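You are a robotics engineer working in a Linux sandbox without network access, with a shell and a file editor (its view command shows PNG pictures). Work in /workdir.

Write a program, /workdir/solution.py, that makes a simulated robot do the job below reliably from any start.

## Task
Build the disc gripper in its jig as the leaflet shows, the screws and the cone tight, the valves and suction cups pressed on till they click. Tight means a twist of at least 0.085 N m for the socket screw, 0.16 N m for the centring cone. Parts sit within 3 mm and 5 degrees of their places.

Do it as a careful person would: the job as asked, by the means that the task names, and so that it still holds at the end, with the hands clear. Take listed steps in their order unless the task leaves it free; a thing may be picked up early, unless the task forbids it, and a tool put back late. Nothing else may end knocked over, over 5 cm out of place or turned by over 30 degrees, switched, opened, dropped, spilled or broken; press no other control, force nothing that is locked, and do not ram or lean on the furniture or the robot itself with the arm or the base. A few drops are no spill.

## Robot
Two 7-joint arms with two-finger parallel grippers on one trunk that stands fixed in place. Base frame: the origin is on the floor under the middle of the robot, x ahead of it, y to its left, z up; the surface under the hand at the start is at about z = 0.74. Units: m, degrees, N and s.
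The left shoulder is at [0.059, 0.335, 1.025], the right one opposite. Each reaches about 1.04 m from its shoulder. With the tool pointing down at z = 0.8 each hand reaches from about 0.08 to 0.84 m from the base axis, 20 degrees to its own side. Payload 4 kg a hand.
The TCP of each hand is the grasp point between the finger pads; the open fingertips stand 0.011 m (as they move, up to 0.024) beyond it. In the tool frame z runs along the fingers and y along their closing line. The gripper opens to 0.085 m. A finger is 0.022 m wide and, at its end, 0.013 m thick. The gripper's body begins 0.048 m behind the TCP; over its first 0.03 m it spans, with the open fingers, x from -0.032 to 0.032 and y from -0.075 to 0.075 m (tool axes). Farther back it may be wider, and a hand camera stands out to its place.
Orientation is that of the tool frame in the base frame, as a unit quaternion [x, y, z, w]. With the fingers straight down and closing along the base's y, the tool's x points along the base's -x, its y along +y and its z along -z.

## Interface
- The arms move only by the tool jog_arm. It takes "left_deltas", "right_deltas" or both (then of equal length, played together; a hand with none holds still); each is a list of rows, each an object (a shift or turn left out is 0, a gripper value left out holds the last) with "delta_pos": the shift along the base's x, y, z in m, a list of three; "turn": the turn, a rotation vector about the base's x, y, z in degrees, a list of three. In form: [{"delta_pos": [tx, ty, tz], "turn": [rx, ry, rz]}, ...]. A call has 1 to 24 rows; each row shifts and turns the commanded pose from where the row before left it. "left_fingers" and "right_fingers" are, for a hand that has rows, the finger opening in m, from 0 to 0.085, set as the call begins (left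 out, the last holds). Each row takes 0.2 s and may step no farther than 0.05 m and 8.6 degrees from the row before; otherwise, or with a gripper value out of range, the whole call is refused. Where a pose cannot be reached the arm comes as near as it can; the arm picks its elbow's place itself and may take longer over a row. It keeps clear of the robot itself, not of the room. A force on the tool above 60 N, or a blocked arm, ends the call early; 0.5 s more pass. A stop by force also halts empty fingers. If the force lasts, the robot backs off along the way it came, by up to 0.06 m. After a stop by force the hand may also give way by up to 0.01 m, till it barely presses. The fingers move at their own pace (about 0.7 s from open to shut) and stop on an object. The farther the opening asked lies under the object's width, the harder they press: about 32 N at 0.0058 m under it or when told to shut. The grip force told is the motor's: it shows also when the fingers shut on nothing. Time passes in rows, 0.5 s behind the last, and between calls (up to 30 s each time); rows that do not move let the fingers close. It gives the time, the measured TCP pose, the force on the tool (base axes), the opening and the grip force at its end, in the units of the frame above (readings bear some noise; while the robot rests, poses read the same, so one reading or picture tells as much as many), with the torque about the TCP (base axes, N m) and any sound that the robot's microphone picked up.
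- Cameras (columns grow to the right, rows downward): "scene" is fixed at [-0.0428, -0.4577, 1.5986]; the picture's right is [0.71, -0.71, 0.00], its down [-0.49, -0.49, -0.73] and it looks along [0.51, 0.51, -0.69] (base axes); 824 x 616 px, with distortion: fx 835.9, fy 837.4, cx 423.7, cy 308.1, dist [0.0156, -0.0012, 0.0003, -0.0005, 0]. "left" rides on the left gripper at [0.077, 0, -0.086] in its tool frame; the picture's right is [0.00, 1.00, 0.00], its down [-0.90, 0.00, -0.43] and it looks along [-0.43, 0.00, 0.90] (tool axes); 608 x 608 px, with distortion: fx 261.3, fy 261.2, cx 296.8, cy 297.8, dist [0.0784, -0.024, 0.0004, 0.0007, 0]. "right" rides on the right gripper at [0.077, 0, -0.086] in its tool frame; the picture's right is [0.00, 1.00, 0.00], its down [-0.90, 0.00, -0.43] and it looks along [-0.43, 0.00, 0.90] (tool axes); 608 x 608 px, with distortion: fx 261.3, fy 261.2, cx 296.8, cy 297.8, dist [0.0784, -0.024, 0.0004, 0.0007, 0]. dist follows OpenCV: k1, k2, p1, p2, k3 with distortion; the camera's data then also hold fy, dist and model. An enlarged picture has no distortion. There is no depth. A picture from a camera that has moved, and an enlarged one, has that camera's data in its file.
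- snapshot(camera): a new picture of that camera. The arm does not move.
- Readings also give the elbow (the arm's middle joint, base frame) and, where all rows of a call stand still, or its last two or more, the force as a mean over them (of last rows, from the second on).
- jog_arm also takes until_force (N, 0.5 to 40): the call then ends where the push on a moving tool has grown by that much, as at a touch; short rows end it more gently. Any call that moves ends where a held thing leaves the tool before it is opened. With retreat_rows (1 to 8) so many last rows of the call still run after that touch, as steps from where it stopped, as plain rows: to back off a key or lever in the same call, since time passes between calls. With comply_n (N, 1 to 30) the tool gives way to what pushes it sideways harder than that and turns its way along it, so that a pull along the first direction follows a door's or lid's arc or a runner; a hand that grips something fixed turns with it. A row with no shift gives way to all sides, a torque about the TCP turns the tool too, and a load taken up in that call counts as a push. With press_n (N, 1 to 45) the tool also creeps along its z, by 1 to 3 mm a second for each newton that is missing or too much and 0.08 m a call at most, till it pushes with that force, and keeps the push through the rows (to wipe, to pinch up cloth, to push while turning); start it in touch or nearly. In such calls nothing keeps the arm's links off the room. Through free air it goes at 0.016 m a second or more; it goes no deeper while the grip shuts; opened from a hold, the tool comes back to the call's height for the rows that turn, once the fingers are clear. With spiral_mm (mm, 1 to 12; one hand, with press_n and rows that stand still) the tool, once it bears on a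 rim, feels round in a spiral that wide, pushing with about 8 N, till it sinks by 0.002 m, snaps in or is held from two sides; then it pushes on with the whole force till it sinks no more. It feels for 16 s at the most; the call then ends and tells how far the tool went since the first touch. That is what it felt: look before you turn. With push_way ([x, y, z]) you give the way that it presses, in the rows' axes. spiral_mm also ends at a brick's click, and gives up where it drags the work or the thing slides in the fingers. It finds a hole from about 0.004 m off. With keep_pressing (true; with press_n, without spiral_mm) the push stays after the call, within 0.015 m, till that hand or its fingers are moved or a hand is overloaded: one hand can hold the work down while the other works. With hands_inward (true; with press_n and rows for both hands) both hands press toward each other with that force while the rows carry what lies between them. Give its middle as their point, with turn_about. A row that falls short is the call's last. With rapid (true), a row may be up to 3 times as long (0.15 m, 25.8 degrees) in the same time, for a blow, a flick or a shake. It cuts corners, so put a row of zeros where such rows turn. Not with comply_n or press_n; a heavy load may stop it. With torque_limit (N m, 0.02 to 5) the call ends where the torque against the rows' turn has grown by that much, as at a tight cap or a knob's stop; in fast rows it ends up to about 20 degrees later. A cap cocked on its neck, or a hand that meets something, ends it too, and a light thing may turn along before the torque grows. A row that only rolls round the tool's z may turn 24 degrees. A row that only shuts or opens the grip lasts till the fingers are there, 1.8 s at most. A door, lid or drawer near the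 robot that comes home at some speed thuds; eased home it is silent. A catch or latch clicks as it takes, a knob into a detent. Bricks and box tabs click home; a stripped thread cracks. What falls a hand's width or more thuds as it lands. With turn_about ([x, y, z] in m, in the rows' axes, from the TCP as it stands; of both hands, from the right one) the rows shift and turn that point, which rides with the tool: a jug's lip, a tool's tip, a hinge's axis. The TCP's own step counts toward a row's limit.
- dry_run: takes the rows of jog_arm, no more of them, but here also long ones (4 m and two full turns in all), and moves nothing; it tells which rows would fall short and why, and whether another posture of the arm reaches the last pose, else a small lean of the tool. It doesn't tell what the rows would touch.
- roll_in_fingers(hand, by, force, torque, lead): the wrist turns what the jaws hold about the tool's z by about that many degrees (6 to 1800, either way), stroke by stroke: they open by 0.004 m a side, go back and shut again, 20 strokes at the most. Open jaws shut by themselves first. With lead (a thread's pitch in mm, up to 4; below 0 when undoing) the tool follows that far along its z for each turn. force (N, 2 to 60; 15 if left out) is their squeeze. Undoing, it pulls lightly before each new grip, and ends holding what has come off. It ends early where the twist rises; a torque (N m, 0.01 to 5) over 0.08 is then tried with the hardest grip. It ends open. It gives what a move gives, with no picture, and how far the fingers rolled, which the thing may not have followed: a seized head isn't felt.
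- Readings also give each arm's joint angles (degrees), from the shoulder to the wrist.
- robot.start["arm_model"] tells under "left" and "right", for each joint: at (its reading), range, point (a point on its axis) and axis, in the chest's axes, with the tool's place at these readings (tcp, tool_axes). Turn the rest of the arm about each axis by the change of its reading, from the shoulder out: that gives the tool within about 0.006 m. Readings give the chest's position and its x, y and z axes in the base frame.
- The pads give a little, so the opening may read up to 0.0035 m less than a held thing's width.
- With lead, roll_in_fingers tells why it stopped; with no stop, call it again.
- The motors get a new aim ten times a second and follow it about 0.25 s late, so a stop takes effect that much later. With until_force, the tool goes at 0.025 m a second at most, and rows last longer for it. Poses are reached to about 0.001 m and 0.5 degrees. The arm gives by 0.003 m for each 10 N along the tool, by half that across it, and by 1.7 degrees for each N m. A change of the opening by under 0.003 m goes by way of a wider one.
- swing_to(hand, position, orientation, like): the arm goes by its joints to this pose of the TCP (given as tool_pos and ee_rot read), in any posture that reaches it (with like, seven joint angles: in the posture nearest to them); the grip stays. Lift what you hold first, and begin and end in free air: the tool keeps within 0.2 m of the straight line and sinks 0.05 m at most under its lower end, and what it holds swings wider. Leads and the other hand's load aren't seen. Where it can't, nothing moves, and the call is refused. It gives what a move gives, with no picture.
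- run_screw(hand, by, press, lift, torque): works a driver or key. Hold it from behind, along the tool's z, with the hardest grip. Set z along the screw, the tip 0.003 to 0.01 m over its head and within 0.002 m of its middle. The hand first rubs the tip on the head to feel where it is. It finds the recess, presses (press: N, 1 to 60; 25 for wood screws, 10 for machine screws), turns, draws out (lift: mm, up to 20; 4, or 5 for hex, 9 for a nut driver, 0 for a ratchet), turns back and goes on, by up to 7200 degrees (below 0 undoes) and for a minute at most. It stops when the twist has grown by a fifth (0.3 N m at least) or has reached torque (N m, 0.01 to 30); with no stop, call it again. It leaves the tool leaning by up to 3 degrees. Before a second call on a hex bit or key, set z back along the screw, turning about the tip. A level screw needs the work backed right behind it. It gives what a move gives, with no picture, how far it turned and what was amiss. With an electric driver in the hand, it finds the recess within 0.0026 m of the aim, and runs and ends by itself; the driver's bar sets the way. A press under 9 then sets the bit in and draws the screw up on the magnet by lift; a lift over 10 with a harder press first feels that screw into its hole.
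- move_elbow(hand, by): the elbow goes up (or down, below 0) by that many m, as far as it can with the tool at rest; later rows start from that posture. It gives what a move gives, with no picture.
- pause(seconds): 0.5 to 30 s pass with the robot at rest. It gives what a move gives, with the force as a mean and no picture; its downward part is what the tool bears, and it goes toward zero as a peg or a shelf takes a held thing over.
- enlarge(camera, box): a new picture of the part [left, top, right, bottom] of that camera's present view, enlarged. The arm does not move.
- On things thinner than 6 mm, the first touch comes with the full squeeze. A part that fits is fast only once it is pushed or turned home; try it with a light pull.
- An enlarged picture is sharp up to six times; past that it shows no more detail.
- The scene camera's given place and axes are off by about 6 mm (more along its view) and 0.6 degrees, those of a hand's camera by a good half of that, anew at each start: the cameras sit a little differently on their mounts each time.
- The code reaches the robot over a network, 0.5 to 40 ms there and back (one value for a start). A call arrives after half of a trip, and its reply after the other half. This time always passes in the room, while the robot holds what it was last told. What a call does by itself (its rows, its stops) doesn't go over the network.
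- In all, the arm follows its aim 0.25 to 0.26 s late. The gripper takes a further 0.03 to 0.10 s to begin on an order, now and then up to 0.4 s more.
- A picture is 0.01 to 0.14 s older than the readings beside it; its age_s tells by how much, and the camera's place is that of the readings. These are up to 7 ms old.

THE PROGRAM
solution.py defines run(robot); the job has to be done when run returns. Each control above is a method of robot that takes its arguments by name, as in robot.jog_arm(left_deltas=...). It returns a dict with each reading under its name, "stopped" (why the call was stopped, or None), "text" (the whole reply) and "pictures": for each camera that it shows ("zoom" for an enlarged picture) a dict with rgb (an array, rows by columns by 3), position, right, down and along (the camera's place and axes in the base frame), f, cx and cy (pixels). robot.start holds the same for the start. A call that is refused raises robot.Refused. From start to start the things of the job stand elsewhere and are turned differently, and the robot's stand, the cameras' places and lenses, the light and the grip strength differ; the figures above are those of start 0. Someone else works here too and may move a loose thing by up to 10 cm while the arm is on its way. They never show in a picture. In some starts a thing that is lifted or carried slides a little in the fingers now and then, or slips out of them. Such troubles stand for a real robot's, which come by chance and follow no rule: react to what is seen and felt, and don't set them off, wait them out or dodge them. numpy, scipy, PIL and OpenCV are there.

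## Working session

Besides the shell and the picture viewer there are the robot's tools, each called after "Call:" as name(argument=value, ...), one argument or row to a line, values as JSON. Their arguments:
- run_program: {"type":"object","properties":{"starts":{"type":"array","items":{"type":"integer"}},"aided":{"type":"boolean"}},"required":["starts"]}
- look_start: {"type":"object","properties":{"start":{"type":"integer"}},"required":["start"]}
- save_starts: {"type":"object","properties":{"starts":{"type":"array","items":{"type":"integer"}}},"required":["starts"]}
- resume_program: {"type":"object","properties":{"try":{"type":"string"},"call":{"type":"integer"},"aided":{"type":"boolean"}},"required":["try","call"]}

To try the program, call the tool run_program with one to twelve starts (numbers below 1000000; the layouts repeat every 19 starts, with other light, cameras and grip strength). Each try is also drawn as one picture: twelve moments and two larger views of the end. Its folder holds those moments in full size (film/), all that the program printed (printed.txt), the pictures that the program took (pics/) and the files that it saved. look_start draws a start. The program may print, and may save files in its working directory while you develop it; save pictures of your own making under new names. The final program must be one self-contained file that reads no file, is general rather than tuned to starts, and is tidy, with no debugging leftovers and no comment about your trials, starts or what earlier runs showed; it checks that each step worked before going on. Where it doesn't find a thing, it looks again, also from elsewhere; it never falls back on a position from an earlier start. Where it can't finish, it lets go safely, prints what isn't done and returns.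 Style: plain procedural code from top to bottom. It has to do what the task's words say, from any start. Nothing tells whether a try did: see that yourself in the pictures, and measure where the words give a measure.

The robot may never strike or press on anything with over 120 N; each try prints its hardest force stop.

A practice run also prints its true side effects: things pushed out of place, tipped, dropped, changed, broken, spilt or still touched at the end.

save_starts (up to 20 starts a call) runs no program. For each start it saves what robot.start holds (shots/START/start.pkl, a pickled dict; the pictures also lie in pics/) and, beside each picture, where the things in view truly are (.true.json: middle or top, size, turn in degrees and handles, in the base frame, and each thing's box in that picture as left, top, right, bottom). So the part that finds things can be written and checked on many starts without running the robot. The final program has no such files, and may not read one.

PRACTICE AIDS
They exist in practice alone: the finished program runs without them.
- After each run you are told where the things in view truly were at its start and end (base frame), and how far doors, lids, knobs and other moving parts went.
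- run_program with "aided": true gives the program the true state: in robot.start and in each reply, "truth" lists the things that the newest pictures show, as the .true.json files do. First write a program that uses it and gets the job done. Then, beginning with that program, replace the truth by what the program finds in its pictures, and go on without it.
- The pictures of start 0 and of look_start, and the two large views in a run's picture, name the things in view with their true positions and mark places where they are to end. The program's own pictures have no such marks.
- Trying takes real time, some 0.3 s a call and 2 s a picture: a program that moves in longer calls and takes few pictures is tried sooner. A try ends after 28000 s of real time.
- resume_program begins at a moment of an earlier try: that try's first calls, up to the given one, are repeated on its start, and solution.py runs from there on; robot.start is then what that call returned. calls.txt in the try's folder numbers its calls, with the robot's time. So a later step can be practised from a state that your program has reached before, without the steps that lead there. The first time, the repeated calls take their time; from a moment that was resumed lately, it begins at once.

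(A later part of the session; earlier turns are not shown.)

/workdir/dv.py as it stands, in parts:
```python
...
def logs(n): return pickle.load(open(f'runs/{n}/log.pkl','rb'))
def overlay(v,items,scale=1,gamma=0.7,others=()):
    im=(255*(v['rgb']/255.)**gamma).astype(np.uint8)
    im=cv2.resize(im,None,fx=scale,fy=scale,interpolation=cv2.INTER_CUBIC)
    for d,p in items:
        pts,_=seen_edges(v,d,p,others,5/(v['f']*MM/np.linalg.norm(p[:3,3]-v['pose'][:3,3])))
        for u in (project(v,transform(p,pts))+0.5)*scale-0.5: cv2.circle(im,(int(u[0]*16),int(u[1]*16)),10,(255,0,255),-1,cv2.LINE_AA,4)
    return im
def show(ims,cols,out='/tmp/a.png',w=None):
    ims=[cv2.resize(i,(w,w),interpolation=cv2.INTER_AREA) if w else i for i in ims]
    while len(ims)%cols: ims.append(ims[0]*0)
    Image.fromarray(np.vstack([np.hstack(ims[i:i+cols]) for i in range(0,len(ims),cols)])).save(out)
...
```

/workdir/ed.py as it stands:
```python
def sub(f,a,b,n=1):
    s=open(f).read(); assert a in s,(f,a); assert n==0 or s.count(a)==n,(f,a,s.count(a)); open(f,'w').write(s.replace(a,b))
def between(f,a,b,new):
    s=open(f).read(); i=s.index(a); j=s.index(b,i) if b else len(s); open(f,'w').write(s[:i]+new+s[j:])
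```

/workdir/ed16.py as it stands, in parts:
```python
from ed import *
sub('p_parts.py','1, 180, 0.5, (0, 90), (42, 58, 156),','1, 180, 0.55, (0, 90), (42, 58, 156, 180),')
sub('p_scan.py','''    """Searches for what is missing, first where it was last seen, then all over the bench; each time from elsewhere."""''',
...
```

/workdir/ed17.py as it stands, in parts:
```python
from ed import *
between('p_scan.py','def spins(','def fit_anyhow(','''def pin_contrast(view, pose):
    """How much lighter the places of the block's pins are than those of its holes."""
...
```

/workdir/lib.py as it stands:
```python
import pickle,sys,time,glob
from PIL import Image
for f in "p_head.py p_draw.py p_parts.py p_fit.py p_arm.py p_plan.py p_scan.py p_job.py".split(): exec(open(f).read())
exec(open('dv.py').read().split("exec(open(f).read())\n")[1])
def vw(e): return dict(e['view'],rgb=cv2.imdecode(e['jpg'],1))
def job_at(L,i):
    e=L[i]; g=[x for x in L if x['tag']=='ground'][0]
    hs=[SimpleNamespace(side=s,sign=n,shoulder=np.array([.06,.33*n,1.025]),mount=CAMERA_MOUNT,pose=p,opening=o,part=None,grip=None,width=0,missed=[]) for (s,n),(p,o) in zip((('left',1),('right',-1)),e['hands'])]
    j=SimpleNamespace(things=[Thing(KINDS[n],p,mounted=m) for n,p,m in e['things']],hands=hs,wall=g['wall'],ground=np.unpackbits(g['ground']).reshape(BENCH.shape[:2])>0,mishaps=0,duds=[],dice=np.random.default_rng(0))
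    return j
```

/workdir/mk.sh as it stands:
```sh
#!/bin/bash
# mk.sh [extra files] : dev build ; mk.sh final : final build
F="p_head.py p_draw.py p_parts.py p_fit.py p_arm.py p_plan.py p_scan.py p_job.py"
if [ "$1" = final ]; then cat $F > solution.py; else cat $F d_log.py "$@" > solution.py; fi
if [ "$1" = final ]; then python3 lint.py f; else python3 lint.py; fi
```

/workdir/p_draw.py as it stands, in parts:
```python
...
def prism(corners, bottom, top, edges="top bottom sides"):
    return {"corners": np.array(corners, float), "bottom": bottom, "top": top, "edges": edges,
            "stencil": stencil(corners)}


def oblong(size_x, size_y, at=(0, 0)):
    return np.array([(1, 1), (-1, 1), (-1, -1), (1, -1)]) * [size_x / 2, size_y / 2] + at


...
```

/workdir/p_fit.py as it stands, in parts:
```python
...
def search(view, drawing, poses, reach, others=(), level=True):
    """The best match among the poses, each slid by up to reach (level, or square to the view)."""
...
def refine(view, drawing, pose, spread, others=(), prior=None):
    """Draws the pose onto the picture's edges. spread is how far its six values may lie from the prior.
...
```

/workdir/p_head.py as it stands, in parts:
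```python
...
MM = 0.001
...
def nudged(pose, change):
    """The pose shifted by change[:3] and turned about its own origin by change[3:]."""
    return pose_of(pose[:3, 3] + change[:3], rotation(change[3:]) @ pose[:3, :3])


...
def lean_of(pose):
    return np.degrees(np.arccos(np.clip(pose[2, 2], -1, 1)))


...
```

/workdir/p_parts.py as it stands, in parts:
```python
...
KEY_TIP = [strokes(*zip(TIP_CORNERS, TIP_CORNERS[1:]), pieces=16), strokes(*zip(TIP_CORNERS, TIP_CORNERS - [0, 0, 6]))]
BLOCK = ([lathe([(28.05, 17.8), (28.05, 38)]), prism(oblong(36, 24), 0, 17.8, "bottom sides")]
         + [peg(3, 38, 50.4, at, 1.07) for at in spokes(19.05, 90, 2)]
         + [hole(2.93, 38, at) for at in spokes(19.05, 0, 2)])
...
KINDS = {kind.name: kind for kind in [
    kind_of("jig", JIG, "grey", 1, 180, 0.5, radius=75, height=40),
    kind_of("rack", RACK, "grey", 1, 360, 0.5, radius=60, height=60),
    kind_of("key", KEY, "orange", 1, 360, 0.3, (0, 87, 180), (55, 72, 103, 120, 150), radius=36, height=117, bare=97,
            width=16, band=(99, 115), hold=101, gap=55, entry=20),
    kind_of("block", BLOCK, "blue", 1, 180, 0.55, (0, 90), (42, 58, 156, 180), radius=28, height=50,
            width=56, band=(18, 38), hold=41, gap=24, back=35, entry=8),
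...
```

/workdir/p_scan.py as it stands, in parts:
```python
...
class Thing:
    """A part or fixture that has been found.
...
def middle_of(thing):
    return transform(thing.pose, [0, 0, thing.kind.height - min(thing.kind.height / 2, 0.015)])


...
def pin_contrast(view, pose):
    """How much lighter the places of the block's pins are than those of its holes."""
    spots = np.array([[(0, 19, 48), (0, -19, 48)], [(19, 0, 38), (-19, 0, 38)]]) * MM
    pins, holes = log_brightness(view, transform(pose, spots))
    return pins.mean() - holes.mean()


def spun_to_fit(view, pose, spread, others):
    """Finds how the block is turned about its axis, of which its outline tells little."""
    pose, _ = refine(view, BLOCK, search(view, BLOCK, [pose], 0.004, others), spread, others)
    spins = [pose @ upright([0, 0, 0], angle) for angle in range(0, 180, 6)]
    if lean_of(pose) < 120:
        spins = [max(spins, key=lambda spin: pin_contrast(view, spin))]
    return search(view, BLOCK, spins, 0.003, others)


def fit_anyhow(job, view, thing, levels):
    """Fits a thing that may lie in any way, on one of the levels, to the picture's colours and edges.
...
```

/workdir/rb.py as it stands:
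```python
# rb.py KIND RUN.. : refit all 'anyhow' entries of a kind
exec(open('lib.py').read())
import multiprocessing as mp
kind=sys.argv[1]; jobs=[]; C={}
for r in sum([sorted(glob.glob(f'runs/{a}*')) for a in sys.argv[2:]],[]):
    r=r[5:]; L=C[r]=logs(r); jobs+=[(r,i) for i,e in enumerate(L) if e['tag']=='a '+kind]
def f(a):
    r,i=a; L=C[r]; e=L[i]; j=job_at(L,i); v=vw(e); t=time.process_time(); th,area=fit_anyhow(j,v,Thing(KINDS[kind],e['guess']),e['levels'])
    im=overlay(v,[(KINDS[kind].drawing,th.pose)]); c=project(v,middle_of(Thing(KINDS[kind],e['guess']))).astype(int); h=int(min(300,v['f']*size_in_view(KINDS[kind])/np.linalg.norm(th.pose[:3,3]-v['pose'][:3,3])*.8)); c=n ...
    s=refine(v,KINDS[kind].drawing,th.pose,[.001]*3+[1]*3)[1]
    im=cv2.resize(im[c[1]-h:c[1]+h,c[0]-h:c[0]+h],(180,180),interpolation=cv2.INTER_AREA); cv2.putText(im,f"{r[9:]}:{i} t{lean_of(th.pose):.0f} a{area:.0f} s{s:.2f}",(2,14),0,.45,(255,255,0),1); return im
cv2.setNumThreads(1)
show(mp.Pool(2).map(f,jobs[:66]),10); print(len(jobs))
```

View /tmp/a.png

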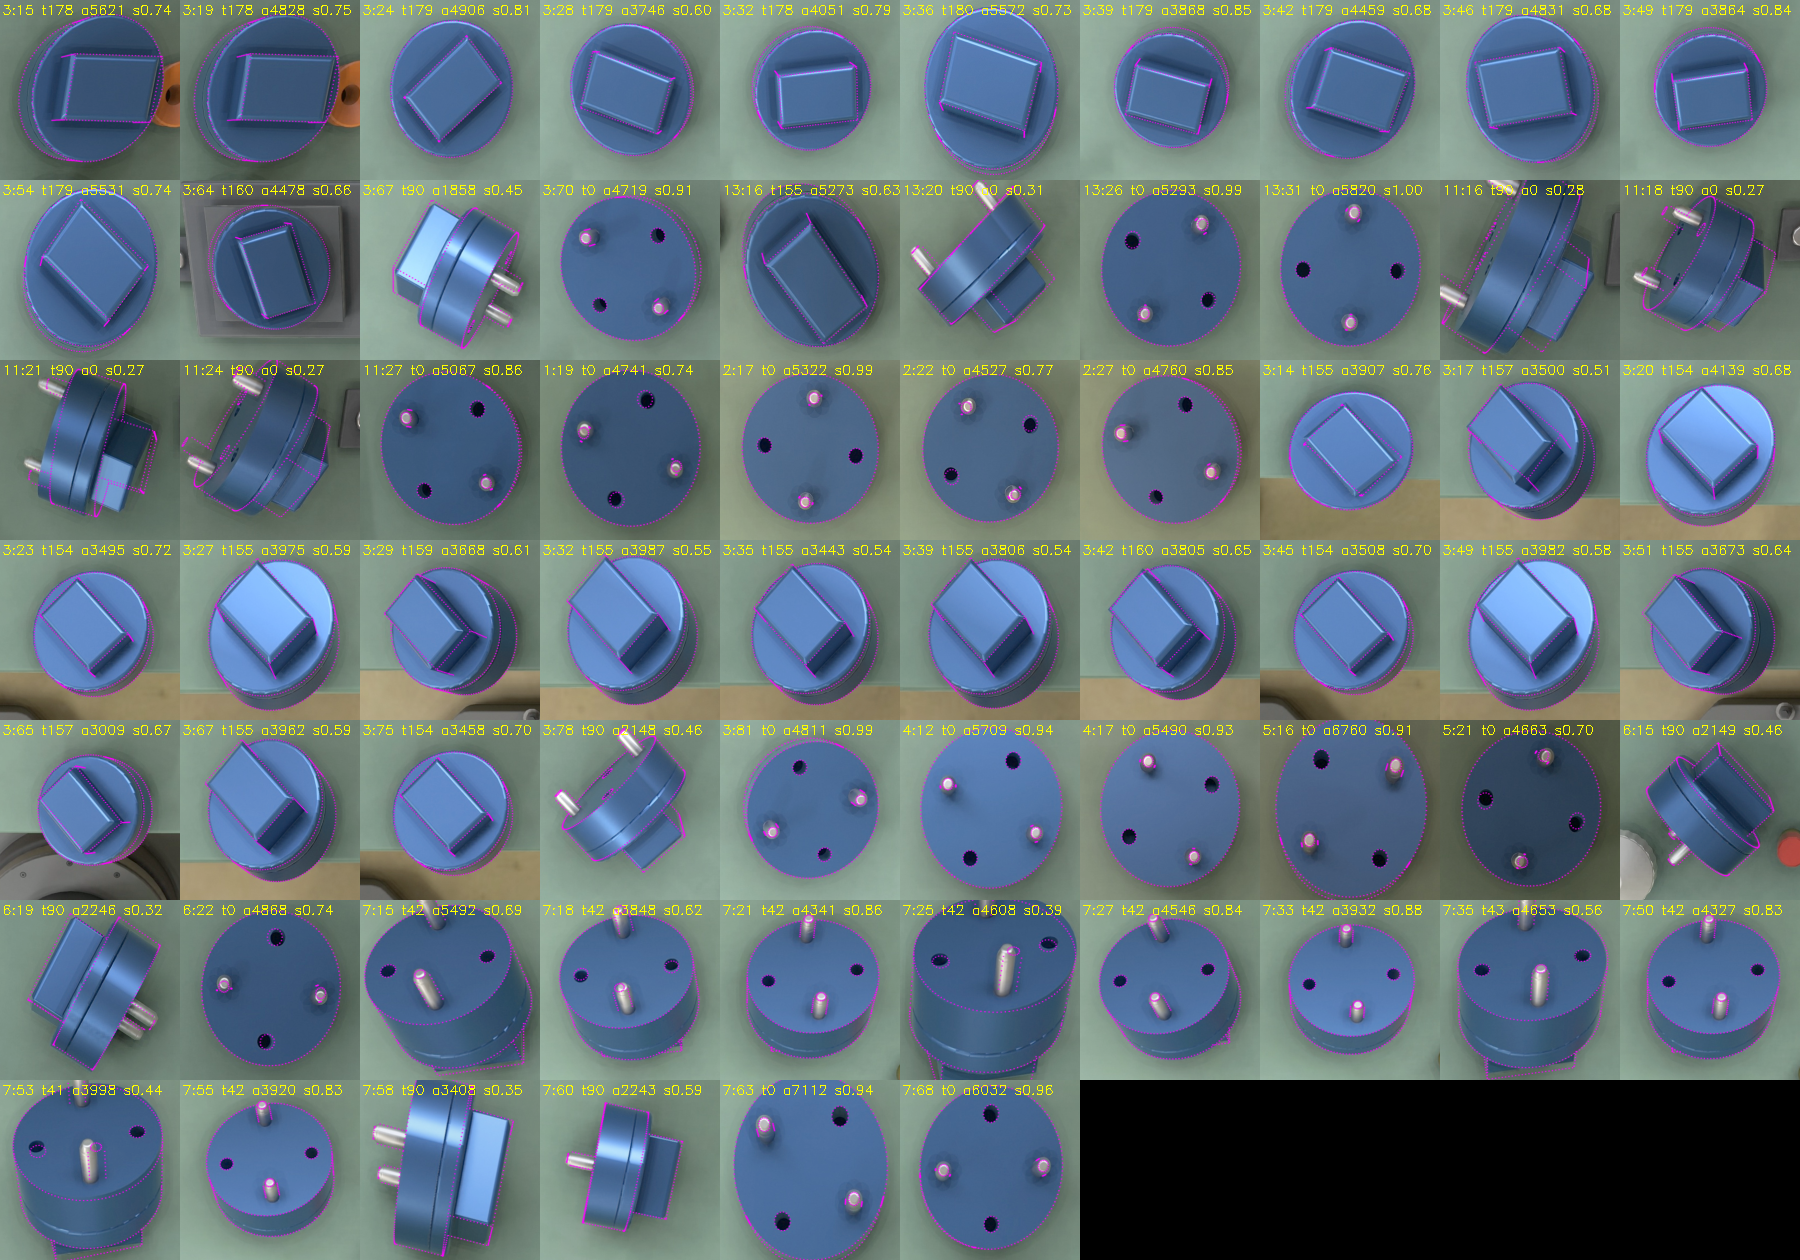

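```bash
cd /workdir; cat > /tmp/t.py <<'E'
exec(open('lib.py').read())
K=KINDS['block']; ims=[]
for r,i in [('038_start11',21),('037_start7',58),('038_start13',20)]:
    L=logs(r); e=L[i]; j=job_at(L,i); v=vw(e)
    th,area=fit_anyhow(j,v,Thing(K,e['guess']),e['levels']); p=th.pose
    for _ in range(4): p,s=refine(v,BLOCK,search(v,BLOCK,[nudged(p,np.array([0,0,z*MM,0,0,a])) for a in(-4,-2,0,2,4) for z in (-2,0,2)],.003),[.003,.003,.003,4,4,5]); print(round(s,2),round(lean_of(p),1),round(middle_of(Thing(K,p))[2],4),end=' | ')
    print(); ims.append(overlay(v,[(BLOCK,p)]))
show(ims,3,w=608)
E
OMP_NUM_THREADS=1 python3 /tmp/t.py
```

```text
0.31 89.2 0.7664 | 0.37 89.0 0.7635 | 0.27 88.5 0.7664 | 0.33 89.2 0.7624 | 
0.47 89.9 0.762 | 0.48 89.8 0.7617 | 0.49 89.9 0.7615 | 0.5 90.0 0.7614 | 
0.5 90.0 0.7686 | 0.53 90.0 0.7723 | 0.54 90.0 0.774 | 0.51 90.0 0.7753 | 
```

View /tmp/a.png

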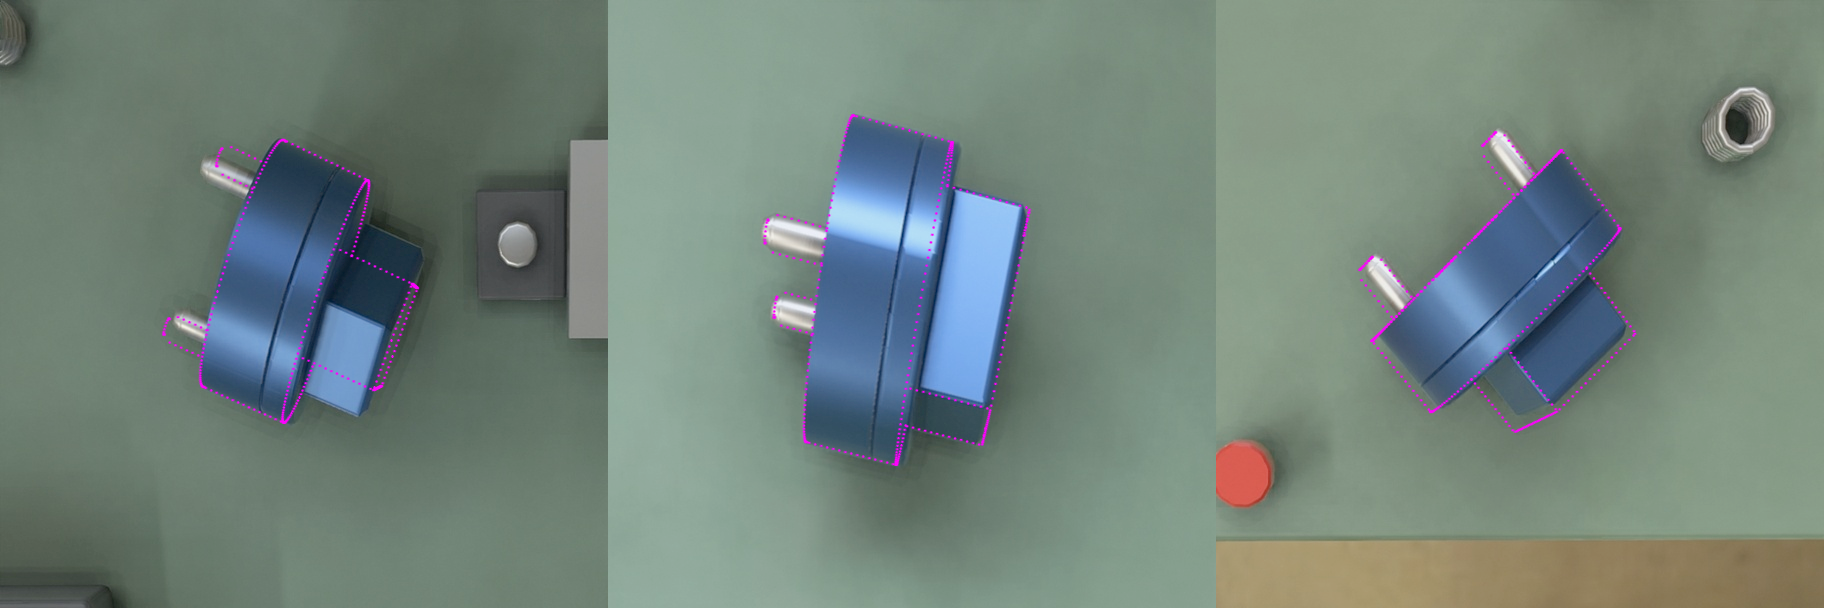

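```bash
cd /workdir; cat > ed18.py <<'E'
from ed import *
sub('p_scan.py','''        spins = [max(spins, key=lambda spin: pin_contrast(view, spin))]
''','''        spins = sorted(spins, key=lambda spin: -pin_contrast(view, spin))[:8]
''')
sub('p_parts.py','''prism(oblong(36, 24), 0, 17.8, "bottom sides")]
''','''prism(oblong(36, 24), 1.5, 17.8, "bottom sides"),
          prism(oblong(33, 21), 0, 1.5, "bottom")]
''')
sub('p_parts.py','1, 180, 0.55, (0, 90)','1, 180, 0.5, (0, 90)')
E
python3 ed18.py; cp rb.py rc.py; sed -i "s/if e\['tag'\]=='a '+kind/if e['tag']=='a '+kind and (abs(lean_of(e['pose'])-90)<10 or i%7==0 or r[9:]=='11')/" rc.py; OMP_NUM_THREADS=1 python3 rc.py block 038_start3 038_start13 038_start11 037
```

```text
24
```

View /tmp/a.png

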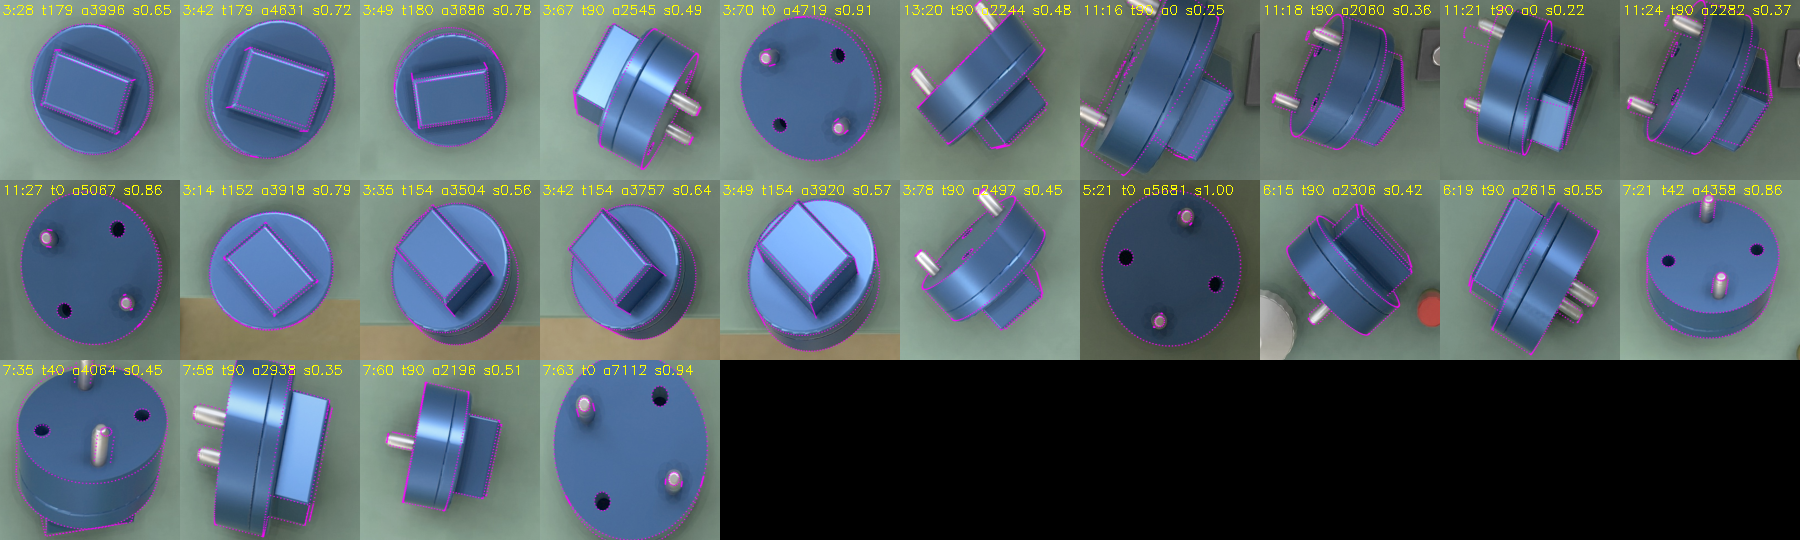

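```bash
cd /workdir; mkdir -p bak10; cp p_*.py bak10/; ./mk.sh
```

```text
build ok
```

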